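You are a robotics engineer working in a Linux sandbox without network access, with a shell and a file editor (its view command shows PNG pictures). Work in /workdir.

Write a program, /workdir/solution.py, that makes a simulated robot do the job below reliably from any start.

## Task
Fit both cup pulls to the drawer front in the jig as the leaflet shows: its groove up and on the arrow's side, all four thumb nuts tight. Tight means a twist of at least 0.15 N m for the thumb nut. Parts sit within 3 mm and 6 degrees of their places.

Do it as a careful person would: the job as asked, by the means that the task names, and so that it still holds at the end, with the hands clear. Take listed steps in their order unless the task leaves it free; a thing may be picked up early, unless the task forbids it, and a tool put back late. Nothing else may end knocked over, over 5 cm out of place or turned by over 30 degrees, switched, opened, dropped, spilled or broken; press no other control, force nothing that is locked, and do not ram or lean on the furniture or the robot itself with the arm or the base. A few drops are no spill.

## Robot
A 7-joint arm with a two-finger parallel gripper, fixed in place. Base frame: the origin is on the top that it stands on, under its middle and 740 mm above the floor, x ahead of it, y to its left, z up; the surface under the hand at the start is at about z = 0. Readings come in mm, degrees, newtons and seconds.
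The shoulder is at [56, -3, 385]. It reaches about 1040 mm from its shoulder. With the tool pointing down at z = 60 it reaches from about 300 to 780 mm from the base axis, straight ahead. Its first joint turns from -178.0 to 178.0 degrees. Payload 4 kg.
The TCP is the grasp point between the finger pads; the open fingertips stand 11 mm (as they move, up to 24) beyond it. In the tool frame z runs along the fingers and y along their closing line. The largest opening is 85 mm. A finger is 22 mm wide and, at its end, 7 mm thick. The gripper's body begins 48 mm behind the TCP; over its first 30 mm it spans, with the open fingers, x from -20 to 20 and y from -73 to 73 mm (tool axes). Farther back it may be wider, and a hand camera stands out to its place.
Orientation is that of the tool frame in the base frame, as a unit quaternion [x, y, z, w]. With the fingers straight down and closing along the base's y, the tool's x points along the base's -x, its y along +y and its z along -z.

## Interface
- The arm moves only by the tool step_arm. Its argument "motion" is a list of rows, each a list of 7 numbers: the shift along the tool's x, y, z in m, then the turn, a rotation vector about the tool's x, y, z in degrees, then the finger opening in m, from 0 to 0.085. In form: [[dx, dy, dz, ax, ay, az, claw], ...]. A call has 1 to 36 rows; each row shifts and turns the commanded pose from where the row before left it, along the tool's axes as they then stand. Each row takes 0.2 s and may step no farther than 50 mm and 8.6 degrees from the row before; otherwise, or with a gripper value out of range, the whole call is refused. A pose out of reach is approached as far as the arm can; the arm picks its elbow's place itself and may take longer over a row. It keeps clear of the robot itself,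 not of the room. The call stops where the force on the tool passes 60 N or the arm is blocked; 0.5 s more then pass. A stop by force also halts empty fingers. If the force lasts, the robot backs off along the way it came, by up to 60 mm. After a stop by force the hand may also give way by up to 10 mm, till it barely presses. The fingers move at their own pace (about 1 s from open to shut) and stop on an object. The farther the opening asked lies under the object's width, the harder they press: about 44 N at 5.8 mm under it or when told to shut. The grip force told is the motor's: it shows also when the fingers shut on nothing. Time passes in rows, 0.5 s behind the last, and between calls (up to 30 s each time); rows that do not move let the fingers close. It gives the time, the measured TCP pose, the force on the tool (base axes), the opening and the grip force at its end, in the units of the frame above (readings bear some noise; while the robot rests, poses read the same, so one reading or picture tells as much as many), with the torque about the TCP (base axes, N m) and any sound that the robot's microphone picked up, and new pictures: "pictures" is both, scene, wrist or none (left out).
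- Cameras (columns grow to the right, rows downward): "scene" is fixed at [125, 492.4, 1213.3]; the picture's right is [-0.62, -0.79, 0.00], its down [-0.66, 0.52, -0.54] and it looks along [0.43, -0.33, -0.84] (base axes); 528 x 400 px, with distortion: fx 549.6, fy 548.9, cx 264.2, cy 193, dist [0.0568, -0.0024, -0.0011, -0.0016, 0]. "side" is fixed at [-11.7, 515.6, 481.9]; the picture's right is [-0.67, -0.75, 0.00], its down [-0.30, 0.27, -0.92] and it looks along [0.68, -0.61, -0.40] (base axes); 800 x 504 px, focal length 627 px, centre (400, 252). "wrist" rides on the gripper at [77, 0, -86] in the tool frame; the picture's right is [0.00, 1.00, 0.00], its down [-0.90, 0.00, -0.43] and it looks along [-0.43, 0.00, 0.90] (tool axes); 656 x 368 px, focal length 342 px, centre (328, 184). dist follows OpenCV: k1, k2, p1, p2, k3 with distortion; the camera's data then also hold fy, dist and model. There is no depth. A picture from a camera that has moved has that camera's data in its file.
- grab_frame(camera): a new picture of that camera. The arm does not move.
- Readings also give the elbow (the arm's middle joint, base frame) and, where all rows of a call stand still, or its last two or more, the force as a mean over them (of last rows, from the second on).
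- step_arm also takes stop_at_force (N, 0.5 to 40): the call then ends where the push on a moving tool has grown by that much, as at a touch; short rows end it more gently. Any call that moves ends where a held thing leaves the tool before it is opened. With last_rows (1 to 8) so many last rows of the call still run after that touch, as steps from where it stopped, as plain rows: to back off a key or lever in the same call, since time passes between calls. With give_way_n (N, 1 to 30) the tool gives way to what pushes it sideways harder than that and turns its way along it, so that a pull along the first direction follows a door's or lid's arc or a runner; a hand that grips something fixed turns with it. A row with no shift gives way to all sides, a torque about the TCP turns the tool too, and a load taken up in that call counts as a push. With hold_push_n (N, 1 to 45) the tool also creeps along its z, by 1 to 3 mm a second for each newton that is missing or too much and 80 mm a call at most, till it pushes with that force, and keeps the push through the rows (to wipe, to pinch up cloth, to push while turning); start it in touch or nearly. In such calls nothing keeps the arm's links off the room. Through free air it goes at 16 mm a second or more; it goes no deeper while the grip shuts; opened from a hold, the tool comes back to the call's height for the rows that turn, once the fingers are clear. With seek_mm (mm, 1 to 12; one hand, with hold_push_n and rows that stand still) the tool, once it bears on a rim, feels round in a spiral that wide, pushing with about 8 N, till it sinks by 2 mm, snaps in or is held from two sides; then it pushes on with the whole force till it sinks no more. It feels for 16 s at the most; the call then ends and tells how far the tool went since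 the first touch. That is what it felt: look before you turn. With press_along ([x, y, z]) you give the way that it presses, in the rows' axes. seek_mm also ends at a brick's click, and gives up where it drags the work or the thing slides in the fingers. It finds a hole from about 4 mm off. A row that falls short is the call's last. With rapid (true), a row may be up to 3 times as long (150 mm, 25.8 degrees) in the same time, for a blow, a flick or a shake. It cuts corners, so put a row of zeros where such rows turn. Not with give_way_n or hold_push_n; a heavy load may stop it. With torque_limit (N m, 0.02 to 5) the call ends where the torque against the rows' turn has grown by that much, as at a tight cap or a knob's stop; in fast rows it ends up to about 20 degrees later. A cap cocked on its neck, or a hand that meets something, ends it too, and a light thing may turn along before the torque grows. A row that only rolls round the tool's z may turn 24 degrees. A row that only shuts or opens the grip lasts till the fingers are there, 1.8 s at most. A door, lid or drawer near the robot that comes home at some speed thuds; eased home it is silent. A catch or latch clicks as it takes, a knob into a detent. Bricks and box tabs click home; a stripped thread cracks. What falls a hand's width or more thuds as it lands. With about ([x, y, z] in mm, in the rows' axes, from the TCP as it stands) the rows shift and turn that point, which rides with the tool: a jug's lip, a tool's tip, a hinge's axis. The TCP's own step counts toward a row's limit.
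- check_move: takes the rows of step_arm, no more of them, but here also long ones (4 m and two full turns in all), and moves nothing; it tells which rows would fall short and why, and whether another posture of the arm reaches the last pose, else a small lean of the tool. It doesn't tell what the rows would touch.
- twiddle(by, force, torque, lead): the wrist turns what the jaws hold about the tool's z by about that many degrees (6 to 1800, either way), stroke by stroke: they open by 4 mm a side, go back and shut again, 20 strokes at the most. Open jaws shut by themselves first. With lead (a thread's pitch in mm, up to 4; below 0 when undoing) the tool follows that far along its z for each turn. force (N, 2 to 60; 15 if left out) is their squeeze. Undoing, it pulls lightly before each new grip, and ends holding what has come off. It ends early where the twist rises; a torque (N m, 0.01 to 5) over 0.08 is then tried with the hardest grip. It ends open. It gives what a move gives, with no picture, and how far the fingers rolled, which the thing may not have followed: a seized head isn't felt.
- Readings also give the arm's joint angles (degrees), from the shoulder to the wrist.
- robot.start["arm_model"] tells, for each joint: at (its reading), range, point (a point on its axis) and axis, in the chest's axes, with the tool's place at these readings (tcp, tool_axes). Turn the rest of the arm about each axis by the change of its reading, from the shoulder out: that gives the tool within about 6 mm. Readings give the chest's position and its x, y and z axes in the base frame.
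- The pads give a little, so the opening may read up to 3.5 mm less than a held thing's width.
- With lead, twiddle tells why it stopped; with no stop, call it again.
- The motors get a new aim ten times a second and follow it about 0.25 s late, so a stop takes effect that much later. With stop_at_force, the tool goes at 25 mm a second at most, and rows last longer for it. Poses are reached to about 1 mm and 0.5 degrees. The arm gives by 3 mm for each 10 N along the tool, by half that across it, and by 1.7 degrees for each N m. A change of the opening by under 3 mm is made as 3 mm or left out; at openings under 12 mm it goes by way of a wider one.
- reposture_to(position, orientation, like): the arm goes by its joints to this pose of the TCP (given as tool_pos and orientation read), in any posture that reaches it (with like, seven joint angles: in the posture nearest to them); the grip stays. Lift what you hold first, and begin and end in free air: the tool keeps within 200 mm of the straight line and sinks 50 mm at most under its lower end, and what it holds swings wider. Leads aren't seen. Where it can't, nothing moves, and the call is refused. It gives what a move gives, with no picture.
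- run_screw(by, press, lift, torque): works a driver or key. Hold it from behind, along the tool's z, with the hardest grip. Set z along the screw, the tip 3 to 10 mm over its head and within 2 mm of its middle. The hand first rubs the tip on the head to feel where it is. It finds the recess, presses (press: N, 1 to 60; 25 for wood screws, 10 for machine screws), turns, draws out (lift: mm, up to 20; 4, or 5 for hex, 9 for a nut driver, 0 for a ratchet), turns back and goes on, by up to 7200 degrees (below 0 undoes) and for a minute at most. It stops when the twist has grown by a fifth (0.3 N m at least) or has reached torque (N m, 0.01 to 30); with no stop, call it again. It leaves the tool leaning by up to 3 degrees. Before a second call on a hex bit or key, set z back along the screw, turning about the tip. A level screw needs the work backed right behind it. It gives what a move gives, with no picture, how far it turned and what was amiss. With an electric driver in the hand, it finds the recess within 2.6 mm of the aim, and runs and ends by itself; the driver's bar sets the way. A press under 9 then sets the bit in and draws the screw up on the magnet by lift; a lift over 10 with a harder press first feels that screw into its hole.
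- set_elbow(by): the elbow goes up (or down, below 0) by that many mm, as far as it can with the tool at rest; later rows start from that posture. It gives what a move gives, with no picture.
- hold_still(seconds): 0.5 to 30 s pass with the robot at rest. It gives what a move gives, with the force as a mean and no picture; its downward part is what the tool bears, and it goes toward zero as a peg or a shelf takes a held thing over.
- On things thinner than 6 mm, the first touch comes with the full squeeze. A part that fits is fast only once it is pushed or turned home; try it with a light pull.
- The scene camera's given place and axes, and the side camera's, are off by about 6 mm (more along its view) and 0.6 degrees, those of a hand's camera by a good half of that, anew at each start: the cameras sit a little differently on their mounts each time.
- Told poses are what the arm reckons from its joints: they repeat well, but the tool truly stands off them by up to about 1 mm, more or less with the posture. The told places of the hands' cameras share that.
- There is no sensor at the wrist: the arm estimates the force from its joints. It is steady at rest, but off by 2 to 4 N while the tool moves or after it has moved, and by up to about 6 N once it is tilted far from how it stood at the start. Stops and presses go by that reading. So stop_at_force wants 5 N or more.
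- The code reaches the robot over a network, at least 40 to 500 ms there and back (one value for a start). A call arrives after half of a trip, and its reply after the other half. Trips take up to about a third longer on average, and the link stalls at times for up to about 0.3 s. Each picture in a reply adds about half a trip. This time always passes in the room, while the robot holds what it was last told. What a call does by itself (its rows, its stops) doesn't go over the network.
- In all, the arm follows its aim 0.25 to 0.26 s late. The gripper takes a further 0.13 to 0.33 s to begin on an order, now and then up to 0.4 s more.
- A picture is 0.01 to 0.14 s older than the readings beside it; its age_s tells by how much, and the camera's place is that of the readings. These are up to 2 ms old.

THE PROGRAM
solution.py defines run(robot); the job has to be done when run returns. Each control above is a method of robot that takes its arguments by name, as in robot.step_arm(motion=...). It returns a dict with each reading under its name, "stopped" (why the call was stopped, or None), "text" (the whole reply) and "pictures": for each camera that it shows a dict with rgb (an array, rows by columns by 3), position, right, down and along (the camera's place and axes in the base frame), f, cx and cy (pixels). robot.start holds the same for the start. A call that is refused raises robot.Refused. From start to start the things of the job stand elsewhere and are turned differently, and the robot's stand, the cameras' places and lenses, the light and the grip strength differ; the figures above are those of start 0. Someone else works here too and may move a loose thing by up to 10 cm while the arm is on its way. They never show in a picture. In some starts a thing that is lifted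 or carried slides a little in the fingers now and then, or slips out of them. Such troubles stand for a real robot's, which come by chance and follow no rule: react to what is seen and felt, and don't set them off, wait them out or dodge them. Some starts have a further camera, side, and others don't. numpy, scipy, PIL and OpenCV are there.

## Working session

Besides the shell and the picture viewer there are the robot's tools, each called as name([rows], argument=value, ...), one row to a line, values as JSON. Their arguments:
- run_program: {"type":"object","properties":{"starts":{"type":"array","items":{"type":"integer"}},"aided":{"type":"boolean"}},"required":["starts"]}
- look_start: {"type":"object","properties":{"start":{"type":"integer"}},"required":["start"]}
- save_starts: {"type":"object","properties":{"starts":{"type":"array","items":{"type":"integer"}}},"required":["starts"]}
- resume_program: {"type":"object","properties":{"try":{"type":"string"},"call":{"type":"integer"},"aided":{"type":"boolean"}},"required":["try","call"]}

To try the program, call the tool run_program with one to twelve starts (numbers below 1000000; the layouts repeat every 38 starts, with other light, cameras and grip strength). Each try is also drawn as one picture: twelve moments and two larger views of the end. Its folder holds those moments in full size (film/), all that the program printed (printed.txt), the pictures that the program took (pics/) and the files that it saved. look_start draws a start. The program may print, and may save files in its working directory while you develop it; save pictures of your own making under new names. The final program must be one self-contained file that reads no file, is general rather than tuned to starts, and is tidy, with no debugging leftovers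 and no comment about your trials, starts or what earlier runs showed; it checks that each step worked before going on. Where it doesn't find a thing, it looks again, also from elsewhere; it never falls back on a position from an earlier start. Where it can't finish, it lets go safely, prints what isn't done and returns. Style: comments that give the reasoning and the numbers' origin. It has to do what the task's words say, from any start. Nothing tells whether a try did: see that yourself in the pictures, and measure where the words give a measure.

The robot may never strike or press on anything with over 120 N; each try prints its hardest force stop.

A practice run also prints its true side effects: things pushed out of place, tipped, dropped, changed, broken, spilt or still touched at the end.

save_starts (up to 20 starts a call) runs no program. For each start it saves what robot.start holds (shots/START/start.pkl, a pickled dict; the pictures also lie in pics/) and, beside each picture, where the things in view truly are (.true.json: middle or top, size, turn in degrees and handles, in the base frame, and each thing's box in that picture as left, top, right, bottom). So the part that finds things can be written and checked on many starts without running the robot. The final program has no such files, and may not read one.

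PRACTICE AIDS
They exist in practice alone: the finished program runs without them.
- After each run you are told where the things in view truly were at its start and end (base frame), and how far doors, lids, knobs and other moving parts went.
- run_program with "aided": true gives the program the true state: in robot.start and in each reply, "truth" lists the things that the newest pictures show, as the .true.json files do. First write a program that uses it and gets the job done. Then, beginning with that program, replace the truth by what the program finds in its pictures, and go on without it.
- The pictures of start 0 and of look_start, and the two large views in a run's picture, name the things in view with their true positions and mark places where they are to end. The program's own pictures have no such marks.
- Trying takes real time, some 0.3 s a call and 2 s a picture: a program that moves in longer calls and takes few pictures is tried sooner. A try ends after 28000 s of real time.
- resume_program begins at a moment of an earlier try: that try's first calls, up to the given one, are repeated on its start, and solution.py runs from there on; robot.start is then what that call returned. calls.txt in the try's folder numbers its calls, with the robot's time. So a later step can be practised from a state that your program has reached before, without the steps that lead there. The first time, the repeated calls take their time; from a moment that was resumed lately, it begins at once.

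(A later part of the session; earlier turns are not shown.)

resume_program(try="038_start84", call=43)

```text
start 84: the program crashed; ended at 166 s after 3 calls; force stops 0; side effects: none; picture: runs/039_start84/film.png
truly, at the start (base frame, mm): drawer front middle [650.0, -193.0, 27.0], turned -180.0 degrees; copper cup pull middle [915.0, -140.0, 41.0], turned -180.0 degrees; copper cup pull middle [915.0, -25.0, 41.0], turned -180.0 degrees; thick washer middle [415.0, -160.0, 19.0], turned -180.0 degrees; thick washer middle [355.0, -160.0, 19.0], turned -180.0 degrees; thick washer middle [415.0, -105.0, 19.0], turned -180.0 degrees; thick washer middle [355.0, -105.0, 19.0], turned -180.0 degrees; thumb nut middle [415.0, -35.0, 16.0], turned 180.0 degrees; thumb nut middle [355.0, -35.0, 16.0], turned 180.0 degrees; thumb nut middle [415.0, 25.0, 16.0], turned 180.0 degrees; thumb nut middle [355.0, 25.0, 16.0], turned 180.0 degrees; drawer leaflet middle [634.0, -380.0, 133.0], turned -171.0 degrees
truly, at the end (base frame, mm): drawer front middle [650.0, -193.0, 27.0], turned -180.0 degrees; copper cup pull middle [726.0, -90.0, 57.0], turned 180.0 degrees; copper cup pull middle [870.0, -90.0, 30.0], turned 165.0 degrees; thick washer middle [415.0, -160.0, 19.0], turned 180.0 degrees; thick washer middle [355.0, -160.0, 19.0], turned 180.0 degrees; thick washer middle [415.0, -105.0, 19.0], turned 180.0 degrees; thick washer middle [355.0, -105.0, 19.0], turned 180.0 degrees; thumb nut middle [415.0, -35.0, 16.0], turned 180.0 degrees; thumb nut middle [355.0, -35.0, 16.0], turned 180.0 degrees; thumb nut middle [415.0, 25.0, 16.0], turned 180.0 degrees; thumb nut middle [355.0, 25.0, 16.0], turned 180.0 degrees; pull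 jig middle [650.0, -90.0, 32.0], turned 180.0 degrees; drawer project board middle [650.0, -70.0, 19.0], turned -180.0 degrees
Traceback (most recent call last):
  File "solution.py", line 2033, in run
    _run(_Logged(robot))
    ~~~~^^^^^^^^^^^^^^^^
  File "solution.py", line 1951, in run
    job.work()
    ~~~~~~~~^^
  File "solution.py", line 1929, in work
    self.survey()
    ~~~~~~~~~~~^^
  File "solution.py", line 1923, in survey
    return self.bench.survey()
           ~~~~~~~~~~~~~~~~~^^
  File "solution.py", line 1994, in g
    out = f(self, *a, **k); after(self, a, out, pre); return out
  File "solution.py", line 1543, in survey
    self.calibrate(self.find_jig())
                   ~~~~~~~~~~~~~^^
  File "solution.py", line 1970, in _fj
    t = [t for t in self.arm.reply['truth'] if 'jig' in t['name']][0]
                    ~~~~~~~~~~~~~~^^^^^^^^^
KeyError: 'truth'
```

```bash
cd /workdir; ls; ls dev; wc -l solution.py dev/p*.py; cat dev/x12.py; cat dev/mk.sh
```

```text
__pycache__
dev
pics
runs
shots
solution.py
start0
v
a1.py
a2.py
a3.py
a4.py
a5.py
a6.py
a7.py
a8.py
b1.py
b2.py
base.py
c1.py
c2.py
c3.py
c4.py
cal.pkl
cal.py
cl.py
cl2.py
d1.py
d2.py
d3.py
d4.py
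data.py
dd.py
e1.py
e2.py
e3.py
ed.py
ed1.py
gv.py
h1.py
h2.py
h3.py
h4.py
h5.py
h6.py
hard1.pkl
hard2.pkl
hs.py
hue.py
hue2.py
jl.py
lastv.py
lib.py
mc.py
mc2.py
mc3.py
mc4.py
mk.sh
mont.py
mv.py
nr.py
nr2.py
nuts.pkl
old
oor.py
ortho.py
p1_geom.py
p2_vision.py
p3_parts.py
p4_find.py
p5_arm.py
p6_kinds.py
p7_bench.py
p8_job.py
pl.py
ps2.py
ps3.py
pset.py
rb.py
rp.py
show.py
sk.py
sl.py
sl2.py
st.py
st2.py
st3.py
st4.py
t1.py
t10.py
t11.py
t12.py
t13.py
t2.py
t20.py
t21.py
t22.py
t23.py
t24.py
t25.py
t26.py
t27.py
t3.py
t4.py
t5.py
t6.py
t7.py
t8.py
t9.py
tw.py
tw2.py
tw3.py
tw4.py
v1.py
w2.py
ws.py
x1.py
x10.py
x11.py
x12.py
x13.py
x2.py
x3.py
x4.py
x5.py
x6.py
x7.py
x8.py
x9.py
xh.py
xl.py
  2033 solution.py
   118 dev/p1_geom.py
   299 dev/p2_vision.py
   108 dev/p3_parts.py
   215 dev/p4_find.py
   165 dev/p5_arm.py
   436 dev/p6_kinds.py
   285 dev/p7_bench.py
   335 dev/p8_job.py
    20 dev/pl.py
    30 dev/ps2.py
    15 dev/ps3.py
    17 dev/pset.py
  4076 total

TRIES = 3
def _steps(self):
    for place in PLACES[:3]:
        if place not in self.bench.fitted: yield self.fit_part, place
Job.steps_left = _steps
def _fj(self):
    view = next(self.overlook())
    t = [t for t in self.arm.reply['truth'] if 'jig' in t['name']][0]
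    self.jig = flat(*t['centre'][:2], 0); return view
Bench.find_jig = _fj
#!/bin/bash
# usage: mk.sh experiment.py  -> solution.py = parts + experiment
cd /workdir/dev; cat p[0-9]*_*.py $@ > ../solution.py; python -m py_compile ../solution.py
```

resume_program(try="038_start84", call=43, aided=true)

```text
start 84: the program ran to its end; ended at 380 s after 62 calls; force stops 0; side effects: none; picture: runs/040_start84/film.png
truly, at the start (base frame, mm): drawer front middle [650.0, -193.0, 27.0], turned -180.0 degrees; copper cup pull middle [915.0, -140.0, 41.0], turned -180.0 degrees; copper cup pull middle [915.0, -25.0, 41.0], turned -180.0 degrees; thick washer middle [415.0, -160.0, 19.0], turned -180.0 degrees; thick washer middle [355.0, -160.0, 19.0], turned -180.0 degrees; thick washer middle [415.0, -105.0, 19.0], turned -180.0 degrees; thick washer middle [355.0, -105.0, 19.0], turned -180.0 degrees; thumb nut middle [415.0, -35.0, 16.0], turned 180.0 degrees; thumb nut middle [355.0, -35.0, 16.0], turned 180.0 degrees; thumb nut middle [415.0, 25.0, 16.0], turned 180.0 degrees; thumb nut middle [355.0, 25.0, 16.0], turned 180.0 degrees; drawer leaflet middle [634.0, -380.0, 133.0], turned -171.0 degrees
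truly, at the end (base frame, mm): drawer front middle [652.0, -90.0, 63.0], turned -180.0 degrees; copper cup pull middle [726.0, -90.0, 57.0], turned 180.0 degrees; copper cup pull middle [576.0, -90.0, 57.0], turned -180.0 degrees; thick washer middle [415.0, -160.0, 19.0], turned 180.0 degrees; thick washer middle [355.0, -160.0, 19.0], turned 180.0 degrees; thick washer middle [415.0, -105.0, 19.0], turned 180.0 degrees; thick washer middle [355.0, -105.0, 19.0], turned 180.0 degrees; thumb nut middle [415.0, -35.0, 16.0], turned 180.0 degrees; thumb nut middle [355.0, -35.0, 16.0], turned 180.0 degrees; thumb nut middle [415.0, 25.0, 16.0], turned 180.0 degrees; thumb nut middle [355.0, 25.0, 16.0], turned 180.0 degrees; pull jig middle [650.0, -90.0, 32.0], turned 180.0 degrees; drawer project board middle [650.0, -70.0, 19.0], turned -180.0 degrees
Setback: a move fell short (stopped in row 2: the held thing left the tool; the commanded pose is now the measured one).
Done.
```

```bash
cd /workdir; cat runs/040_start84/trace.txt; cat runs/040_start84/calls.txt | tail -70
```

```text
#9 jig (650.4 -89.4 0.1|-0.1 0.0 -0.0) mount (-3.2 -0.8 5.4|-0.1 0.1 0.0)
#13 survey [2, 2, 4, 4] 2
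#15 measure pull (725.9 -89.7 54.7|-0.1 0.8 -0.0) true 726 -90 57 y180 t0
#15  sits True (0.5 -0.1 0.1|-0.0 0.7 -0.0)
#17 measure pull (870.7 -87.5 26.7|-14.8 1.0 51.2) true 870 -90 30 y165 t53
#17  plan ('park', '(-110.0 112.0 32.0|0.0 0.0 25.0)')
#21  took lean 33 roll 16 w 4.3 cost 170
#22 SETBACK a move fell short (stopped in row 2: the held thing left the tool
#26 jig (650.4 -89.4 0.1|-0.1 0.0 -0.0)
#28 measure pull (850.7 -87.5 32.1|-9.4 1.7 11.9) true 851 -88 35 y171 t11
#32  took lean 18 roll 4 w 4.3 cost 150
#34  SLID (-1.9 -0.1 1.6|-0.4 0.1 0.0)
#36  seat (-0.1 -0.4 -0.1|-0.0 -0.0 -0.0)
#39  in (0.1 -0.0 -1.1|0.1 -0.1 0.1)
#44 measure pull (576.0 -89.6 55.0|-0.1 0.6 0.2) true 575 -90 57 y180 t0
#44  sits True (0.6 -0.4 0.5|0.0 0.6 0.2)
#46 measure front (650.3 -192.5 34.4|-0.1 -0.1 -0.6) true 650 -193 27 y-180 t0
#50  took lean 0 roll -18 w 58.0 cost 0
#53  seat (0.5 -0.3 0.0|0.1 -0.0 0.0)
#55  in (1.4 -0.6 0.1|0.1 -0.1 0.1)
#60 measure front (652.2 -90.1 70.8|0.1 -0.1 -0.4) true 652 -90 63 y-180 t0
#60  sits True (1.8 -0.7 0.2|0.2 -0.1 -0.4)
36 140.6 s step_arm
37 142.8 s step_arm
38 144.2 s step_arm
39 145.5 s step_arm
40 147.5 s step_arm
41 148.8 s step_arm
42 152.7 s step_arm
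43 156.5 s step_arm
44 159.6 s step_arm
45 164.7 s reposture_to
46 166.0 s step_arm
47 168.5 s step_arm
48 172.2 s step_arm
49 175.9 s step_arm
50 179.6 s step_arm
51 183.3 s step_arm
52 185.4 s step_arm
53 189.1 s step_arm
54 197.0 s step_arm
55 207.2 s step_arm
56 217.8 s step_arm
57 228.6 s step_arm
58 232.9 s step_arm
59 238.6 s step_arm
60 243.2 s step_arm
61 261.6 s step_arm
62 264.1 s step_arm
63 265.9 s step_arm
64 267.4 s step_arm
65 268.9 s step_arm
66 270.1 s step_arm
67 271.3 s step_arm
68 275.6 s step_arm
69 279.4 s step_arm
70 282.4 s step_arm
71 287.2 s step_arm
72 292.1 s step_arm
73 294.6 s step_arm
74 296.4 s step_arm
75 297.9 s step_arm
76 299.5 s step_arm
77 303.8 s step_arm
78 305.0 s step_arm
79 307.4 s step_arm
80 308.9 s step_arm
81 310.2 s step_arm
82 312.4 s step_arm
83 313.9 s step_arm
84 315.5 s step_arm
85 316.7 s step_arm
86 319.4 s step_arm
87 323.7 s step_arm
88 330.2 s step_arm
89 336.2 s step_arm
90 342.8 s step_arm
91 345.2 s step_arm
92 347.2 s step_arm
93 348.5 s step_arm
94 349.7 s step_arm
95 352.4 s step_arm
96 355.0 s step_arm
97 356.5 s step_arm
98 361.4 s step_arm
99 363.1 s step_arm
100 364.7 s step_arm
101 366.1 s step_arm
102 370.1 s step_arm
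103 375.9 s step_arm
104 379.1 s step_arm
105 380.3 s step_arm
```

View /workdir/runs/040_start84/film.png

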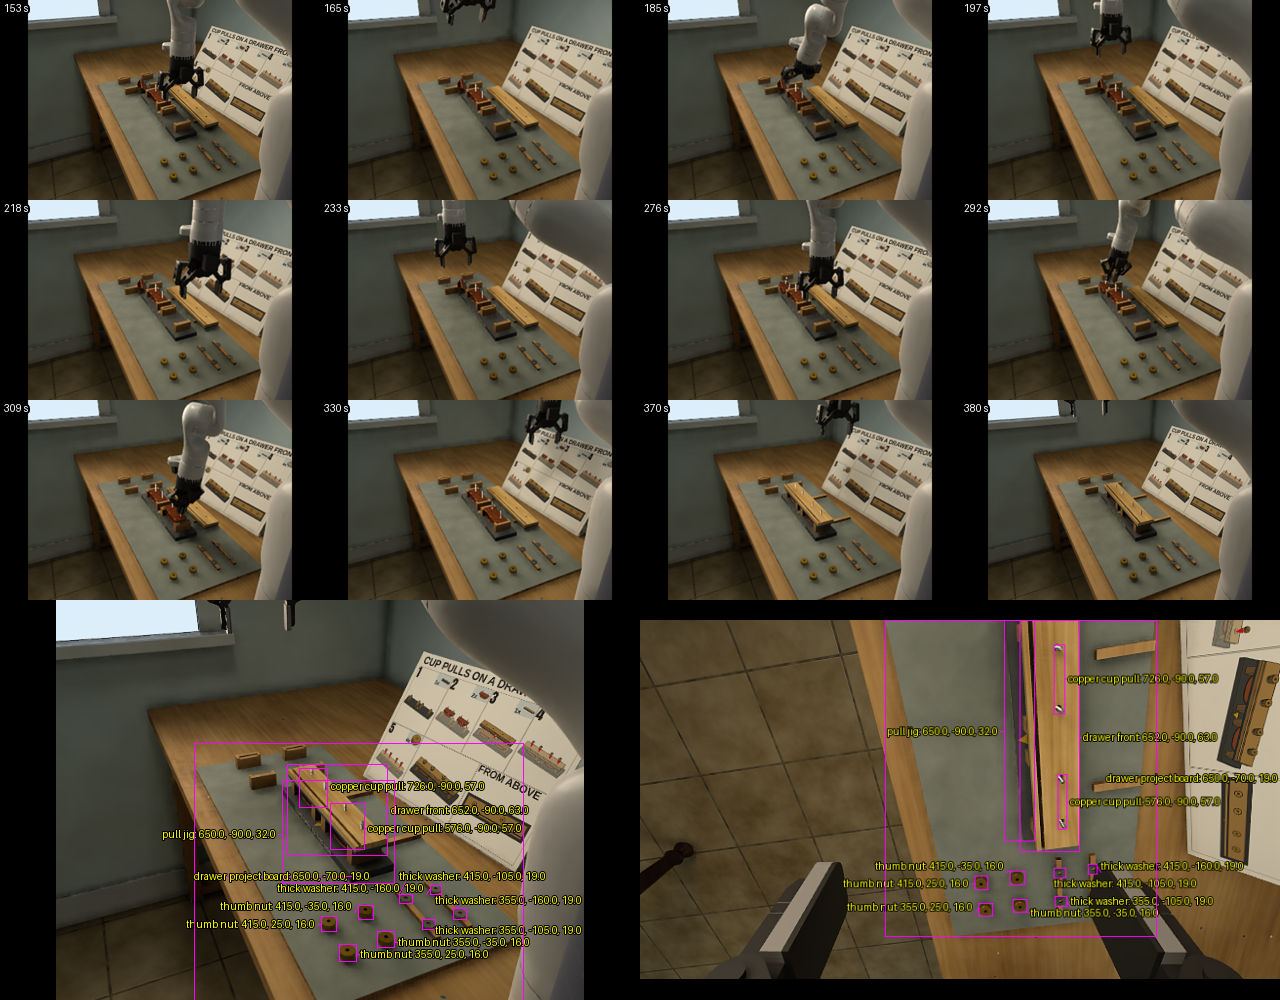

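```bash
cd /workdir/dev; cat p1_geom.py p2_vision.py
```

```text
import contextlib
import copy
import functools
import itertools
import math
from collections import Counter, namedtuple

import cv2
import numpy as np
from scipy.spatial import ConvexHull
from scipy.spatial.transform import Rotation


# ------------------------------------------------------------------ poses (mm, degrees)

def frame(at=(0, 0, 0), turn=(0, 0, 0)):
    """A 4 x 4 pose from a position and a rotation vector."""
    pose = np.eye(4)
    pose[:3, :3] = Rotation.from_rotvec(np.asarray(turn, float), degrees=True).as_matrix()
    pose[:3, 3] = at
    return pose


def shift(x=0.0, y=0.0, z=0.0):
    return frame((x, y, z))


def turn(x=0.0, y=0.0, z=0.0):
    return frame(turn=(x, y, z))


def inverse(pose):
    out = np.eye(4)
    out[:3, :3] = pose[:3, :3].T
    out[:3, 3] = -pose[:3, :3].T @ pose[:3, 3]
    return out


def carry(pose, points):
    return np.asarray(points, float) @ pose[:3, :3].T + pose[:3, 3]


def rotvec(pose):
    return Rotation.from_matrix(pose[:3, :3]).as_rotvec(degrees=True)


def yaw_of(pose):
    return math.degrees(math.atan2(pose[1, 0], pose[0, 0]))


def tilt_of(pose):
    """How far the pose's z stands off the vertical."""
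    return math.degrees(math.acos(np.clip(pose[2, 2], -1, 1)))


def wrap(angle, period=360.0):
    return (angle + period / 2) % period - period / 2


def flat(x, y, z, yaw=0.0):
    return frame((x, y, z), (0, 0, yaw))


def raised(pose, by):
    return shift(z=by) @ pose


def between(first, second, share):
    """The pose that share of the way from one pose to another."""
    pose = first @ frame(turn=share * rotvec(inverse(first) @ second))
    pose[:3, 3] = first[:3, 3] + share * (second[:3, 3] - first[:3, 3])
    return pose


def apart(first, second):
    """Distance and angle between two poses."""
    step = inverse(first) @ second
    return np.linalg.norm(step[:3, 3]), np.linalg.norm(rotvec(step))


def beside_by(first, second):
    """The level distance between two poses."""
    return np.linalg.norm(first[:2, 3] - second[:2, 3])


def resting(pose, points, floor):
    """The pose at the height at which a body stands on a floor."""
    return raised(pose, floor - carry(pose, points)[:, 2].min())


def box(x, y, z):
    return np.array([(a, b, c) for a in x for b in y for c in z], float)


def filled(points, step):
    """A lattice through the box round some points."""
    return box(*(np.linspace(low, high, 1 + math.ceil((high - low) / step))
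                 for low, high in zip(points.min(0), points.max(0))))


def skin(body, step):
    """The points of a lattice that lie in a convex body, within a step of its surface."""
    points, planes = filled(body, step), ConvexHull(body).equations
    outside = (points @ planes[:, :3].T + planes[:, 3]).max(1)
    return points[(outside > -step) & (outside < 0.01)]


def hand(x, y, z, yaw=0.0, lean=0.0):
    """A tool pose with the fingers down.  At yaw 0 they close along y and the camera is on
    the far side, which is the middle of the last joint's range.  A lean points them outward."""
    return flat(x, y, z, yaw) @ turn(y=-lean) @ turn(x=180)


def tip_length(opening):
    """How far the fingertips stand beyond the TCP: they swing on links of 57 mm, from 11 mm
    when open to 24 mm when nearly shut."""
    return math.sqrt(57.0 ** 2 - (opening / 2 - 5.5) ** 2) - 32.8


# ------------------------------------------------------------------ the hand camera

# The camera's nominal mount (robot data); its axes are the picture's right, down and along.
NOMINAL_MOUNT = shift(77, 0, -86) @ turn(y=-25.5) @ turn(z=90)

# Colour weights that are high on a thing and low beside it; ANY takes an edge of any colours.
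LIGHT = (0.7, 0.3, 0.0)
DARK = (-0.7, -0.3, 0.0)
STEEL = BLUE = (-1.0, 0.0, 1.0)
COPPER = (1.0, -1.5, 0.0)
ANY = (0.0, 0.0, 0.0)


def tool_pose(reply):
    """The tool's pose; a picture's axes are told more finely than the quaternion."""
    pose = np.eye(4)
    picture = (reply.get("pictures") or {}).get("wrist")
    if picture:
        axes = np.array([picture["right"], picture["down"], picture["along"]], float).T
        pose[:3, :3] = Rotation.from_matrix(axes @ NOMINAL_MOUNT[:3, :3].T).as_matrix()
    else:
        pose[:3, :3] = Rotation.from_quat(reply["orientation"]).as_matrix()
    pose[:3, 3] = reply["tool_pos"]
    return pose


def finger_boxes(opening):
    """Pad, finger and knuckle of either side as boxes in the tool frame."""
    tip, half = tip_length(opening), opening / 2
    for side in (-1, 1):
        yield box((-11, 11), (side * half, side * (half + 8)), (tip - 38, tip))
        yield box((-8, 8), (side * (half + 6), side * (half + 15)), (tip - 45, tip - 12))
        yield box((-19, 19), (side * (half - 1), side * (half + 45)), (tip - 62, tip - 43))


def hues(colours):
    """Redness and yellowness, which don't change with the brightness.  With the mat made grey
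    they are 0.3 and 0.4 on wood, 0.7 and 0.7 on copper, 0.25 and 0.75 on brass, 0 on steel."""
    logs = np.log(colours + 5.0)
    return logs[..., 0] - logs[..., 1], logs[..., 1] - logs[..., 2]


class View:
    """A picture of the hand camera with the pose that it was taken from."""

    def __init__(self, reply, mount=NOMINAL_MOUNT, balance=(1, 1, 1), margin=4):
        picture = reply["pictures"]["wrist"]
        self.rgb = picture["rgb"][..., :3].astype(np.float32) * np.float32(balance)
        self.full = 255 * balance[0]
        self.smooth = cv2.GaussianBlur(self.rgb, (0, 0), 0.7)
        self.linear = cv2.GaussianBlur((self.rgb / 255) ** 2.2, (0, 0), 0.7)
        self.focal = picture["f"]
        self.centre = np.array([picture["cx"], picture["cy"]]) - 0.5
        self.tool = tool_pose(reply)
        self.opening = reply["grip_width"]
        self.mount = mount
        self.camera = self.tool @ mount
        self.free = np.ones(self.rgb.shape[:2], np.uint8)
        for corners in finger_boxes(self.opening):
            self.hide(carry(self.tool, corners), margin)

    def glaring(self, colours):
        """Where the red has run over, so that the hue tells nothing."""
        return colours[..., 0] > 0.95 * self.full

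    def eye(self, pose):
        """The camera's place in a thing's frame."""
        return (inverse(pose) @ self.camera)[:3, 3]

    def within(self, pose):
        """The same view with a thing's frame for the base frame."""
        view = copy.copy(self)
        view.camera = inverse(pose) @ self.camera
        return view

    def pixels(self, in_camera):
        return in_camera[..., :2] / np.maximum(in_camera[..., 2:], 1.0) * self.focal + self.centre

    def project(self, points):
        return self.pixels(carry(inverse(self.camera), points))

    def shows(self, pose):
        """Whether a thing there would lie well within the picture."""
        return bool(self.usable(self.project(pose[:3, 3]), 50))

    def in_line(self, first, second):
        return np.linalg.norm(self.project(first[:3, 3]) - self.project(second[:3, 3])) < 8

    def tells_apart(self, first, second, points):
        """Whether a body looks different at two poses, by more than a fit's own error."""
        here, there = (self.project(carry(pose, points)) for pose in (first, second))
        seen = self.usable(here) | self.usable(there)
        return seen.any() and np.linalg.norm(here - there, axis=1)[seen].mean() > 2

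    def on_plane(self, pixel, z):
        """Where the ray through a pixel meets the level plane at height z; far off, if nowhere."""
        ray = self.camera[:3, :3] @ np.append((np.asarray(pixel) - self.centre) / self.focal, 1)
        return self.camera[:3, 3] + ray * (z - self.camera[2, 3]) / min(ray[2], -0.01)

    def along_sight(self, pose, rise):
        """A pose that much higher which lies at the same place in the picture."""
        sight = self.camera[:3, 3] - pose[:3, 3]
        return shift(*sight * rise / sight[2]) @ pose

    def outline(self, points):
        return cv2.convexHull(np.round(np.clip(self.project(points), -4e3, 4e3)).astype(np.int32))

    def hide(self, points, margin=3):
        """Takes what lies behind this convex body out of use."""
        hull = self.outline(points)
        cv2.fillConvexPoly(self.free, hull, 0)
        cv2.polylines(self.free, [hull], True, 0, 2 * margin)

    def usable(self, pixels, border=2):
        rows, columns = self.free.shape
        u, v = np.round(pixels[..., 0]).astype(int), np.round(pixels[..., 1]).astype(int)
        inside = (u >= border) & (u < columns - border) & (v >= border) & (v < rows - border)
        return inside & (self.free[np.clip(v, 0, rows - 1), np.clip(u, 0, columns - 1)] > 0)

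    def sample(self, pixels, image=None):
        grid = np.ascontiguousarray(pixels, np.float32).reshape(-1, pixels.shape[-2], 2)
        values = cv2.remap(self.smooth if image is None else image, grid, None,
                           cv2.INTER_LINEAR, borderMode=cv2.BORDER_REPLICATE)
        return values.reshape(pixels.shape[:-1] + values.shape[2:])

    def plan(self, middle, half, z, scale):
        """The level plane at height z as seen from above (columns along x, rows along y):
        colours, where they are valid, and the place of the first pixel."""
        half = np.broadcast_to(half, 2)
        xs, ys = (m + np.arange(-h, h, 1 / scale) for m, h in zip(middle, half))
        points = np.stack([*np.meshgrid(xs, ys), np.full((len(ys), len(xs)), z)], -1)
        pixels = self.project(points)
        return self.sample(pixels), self.usable(pixels), np.array([xs[0], ys[0]])


# ------------------------------------------------------------------ fitting edge models
# An edge model is an array with a row for each sample: point, direction and colour weights.
# Seen from the camera, the thing lies to the left of the direction.

# How many pixels far an edge is sought, round by round, after a good or a rough guess.
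NEAR = (6, 4, 2.5, 1.5)
FAR = (12, 9, 6, 4, 2.5, 1.5)


def line(a, b, tone, step=2.0, trim=1.0):
    a, b = np.asarray(a, float), np.asarray(b, float)
    length = np.linalg.norm(b - a)
    along = np.linspace(trim, length - trim, max(2, round(length / step)))[:, None]
    direction = (b - a) / length
    return np.hstack([a + along * direction, np.tile([*direction, *tone], (len(along), 1))])


def polygon(corners, z, tone, step=2.0, skip=()):
    """The sides of a level face whose corners run counterclockwise."""
    count = len(corners)
    return np.vstack([line((*corners[i], z), (*corners[(i + 1) % count], z), tone, step)
                      for i in range(count) if i not in skip])


def circle(x, y, z, radius, tone, count=24, start=0.0, span=360.0):
    angle = np.radians(start + (np.arange(count) + 0.5) * span / count)
    cos, sin, one = np.cos(angle), np.sin(angle), np.ones(count)
    return np.column_stack([x + radius * cos, y + radius * sin, z * one, -sin, cos, 0 * one,
                            np.outer(one, tone)])


def silhouette(body, eye, tone, step=2.0):
    """The outline of a convex body (a cloud of points) as seen from the eye."""
    corners = body[cv2.convexHull(as_seen(body, body, eye), returnPoints=False)[:, 0]]
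    sides = np.roll(corners, -1, 0) - corners
    lengths = np.linalg.norm(sides, axis=1)
    ends = np.cumsum(lengths)
    count = round(ends[-1] / step)
    along = (np.arange(count) + 0.5) * ends[-1] / count
    side = np.searchsorted(ends, along)
    direction = sides[side] / lengths[side, None]
    points = corners[side] + direction * (along - ends[side] + lengths[side])[:, None]
    return np.hstack([points, direction, np.tile(tone, (count, 1))])


def as_seen(points, body, eye):
    """Points in the plane through the body that faces the eye."""
    back = eye - body.mean(0)
    distance = np.linalg.norm(back)
    axes = Rotation.align_vectors([back], [(0, 0, 1)])[0].as_matrix()
    local = (points - eye) @ axes
    return np.float32(local[:, :2] * distance / np.maximum(-local[:, 2:], 1.0))


def beside(edges, body, eye, margin=1.0):
    """The edges that the eye doesn't see in line with a convex body."""
    hull = cv2.convexHull(as_seen(body, body, eye))[:, 0]
    sides = np.roll(hull, -1, 0) - hull
    outward = sides[:, ::-1] * (1, -1) / np.linalg.norm(sides, axis=1, keepdims=True)
    outside = as_seen(edges[:, :3], body, eye) @ outward.T - (hull * outward).sum(1)
    return edges[outside.max(1) > margin]


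def turned_body(x, y, *rings):
    """A body that is round about an upright axis, from its radius at some heights."""
    return np.vstack([circle(x, y, z, radius, ANY, 36)[:, :3] for radius, z in rings])


def moved(pose, edges):
    return np.hstack([carry(pose, edges[:, :3]), edges[:, 3:6] @ pose[:3, :3].T, edges[:, 6:]])


def find_edges(view, to_camera, edges, reach):
    """Looks across each model edge, up to reach pixels far, for the picture's edge.  Gives
    the samples in sight, the pixels found, their normals and the contrast there."""
    seen = moved(to_camera, edges)
    at = view.pixels(seen[:, :3])
    along = view.pixels(seen[:, :3] + 0.1 * seen[:, 3:6]) - at
    along /= np.linalg.norm(along, axis=1, keepdims=True) + 1e-9
    inward = np.column_stack([along[:, 1], -along[:, 0]])
    keep = (seen[:, 2] > 20) & view.usable(at + 2 * inward) & view.usable(at - 2 * inward)
    edges, at, along, inward = edges[keep], at[keep], along[keep], inward[keep]
    if not len(edges):
        return edges, at, inward, np.zeros(0)
    steps = np.arange(-reach - 2.5, reach + 2.51, 0.5)
    across = at[:, None] + steps[None, :, None] * inward[:, None]
    profile = sum(view.sample(across + k * along[:, None]) for k in (-1, 0, 1)) / 3
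    rise = profile[:, 4:] - profile[:, :-4]
    tone = edges[:, 6:]
    slope = np.where(tone.any(1)[:, None], np.einsum("nsc,nc->ns", rise, tone),
                     np.linalg.norm(rise, axis=2) / 1.7)
    # Contrast is what exceeds the grain, against the brightness nearby; so it holds in shadow.
    slope = (slope - 2.5) / (profile.mean((1, 2))[:, None] + 15)
    steps = steps[2:-2]
    peak = (slope[:, 3:-3] >= slope[:, 2:-4]) & (slope[:, 3:-3] >= slope[:, 4:-2])
    contrast = np.where(peak, np.clip(slope[:, 3:-3], 0, None), 0)
    best = np.argmax(contrast * np.exp(-0.5 * (steps[3:-3] / reach) ** 2), 1)
    rows = np.arange(len(edges))
    # The lens blurs light, not picture values: the edge's middle is found in linear light.
    light = sum(view.sample(across + k * along[:, None], view.linear) for k in (-1, 0, 1))
    window = (light[:, 4:] - light[:, :-4])[rows[:, None], best[:, None] + np.arange(7)]
    window = np.einsum("nsc,nc->ns", window, window[:, 3])
    top = np.argmax(window[:, 1:-1], 1) + 1
    before, middle, after = (window[rows, top + k] for k in (-1, 0, 1))
    fine = np.clip((after - before) / np.maximum(2 * middle - before - after, 1e-12), -1, 1)
    offset = steps[best + top] + 0.25 * fine
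    return edges, at + offset[:, None] * inward, inward, contrast[rows, best]


def fit(groups, spread, reaches, faint=0.05):
    """Robust least squares of edge models on pictures.  A group is a view, a model (an array,
    or a function of the camera's place in the model's frame) and a function that gives the
    model's pose in the camera's frame from the unknowns.  These start at zero and are
    expected within spread.  Gives the unknowns and, for each group, how many samples are in
    sight and how many of them lie within a pixel of an edge."""
    spread = np.asarray(spread, float)
    unknown = np.zeros(len(spread))
    for reach in reaches:
        found = []
        for view, model, place in groups:
            pose = place(unknown)
            edges = model(inverse(pose)[:3, 3]) if callable(model) else model
            found.append(find_edges(view, pose, edges, reach))

        def misses(values):
            return [((view.pixels(carry(place(values), edges[:, :3])) - at) * normal).sum(1)
                    for (view, _, place), (edges, at, normal, _) in zip(groups, found)]

        trust = np.clip(np.concatenate([f[3] for f in found]) / faint - 0.5, 0, 2) / 2
        miss = np.concatenate(misses(unknown))
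        slopes = np.column_stack([(np.concatenate(misses(unknown + 1e-3 * step)) - miss) / 1e-3
                                  for step in np.diag(spread)])
        change = np.zeros(len(spread))
        for width in (reach, reach / 2, reach / 3, reach / 3, reach / 3):
            weight = trust / (1 + ((miss + slopes @ change) / width) ** 2) ** 2
            weighted = slopes.T * weight
            change = -np.linalg.solve(weighted @ slopes + np.eye(len(spread)),
                                      weighted @ miss + unknown / spread)
        unknown = unknown + change * spread
    support = [(len(miss), int(np.sum((np.abs(miss) < 1.0) & (f[3] > faint))))
               for miss, f in zip(misses(unknown), found)]
    return unknown, support


def fit_pose(views, model, guess, spread, reaches=NEAR, axes=None):
    """Fits a thing's pose; spread is the room along and about its own axes, or the given ones.
    Gives the pose, the share of the samples in sight that agree, and how many do."""
    axes = guess if axes is None else axes
    last = inverse(axes) @ guess

    def placer(first):
        return lambda values: first @ frame(values[:3], values[3:]) @ last

    values, support = fit([(view, model, placer(inverse(view.camera) @ axes)) for view in views],
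                          np.maximum(spread, 1e-4), reaches)
    in_sight, agree = np.sum(support, 0)
    return placer(axes)(values), agree / max(in_sight, 1), agree


def merit(found):
    _, share, count = found
    return share * count
```

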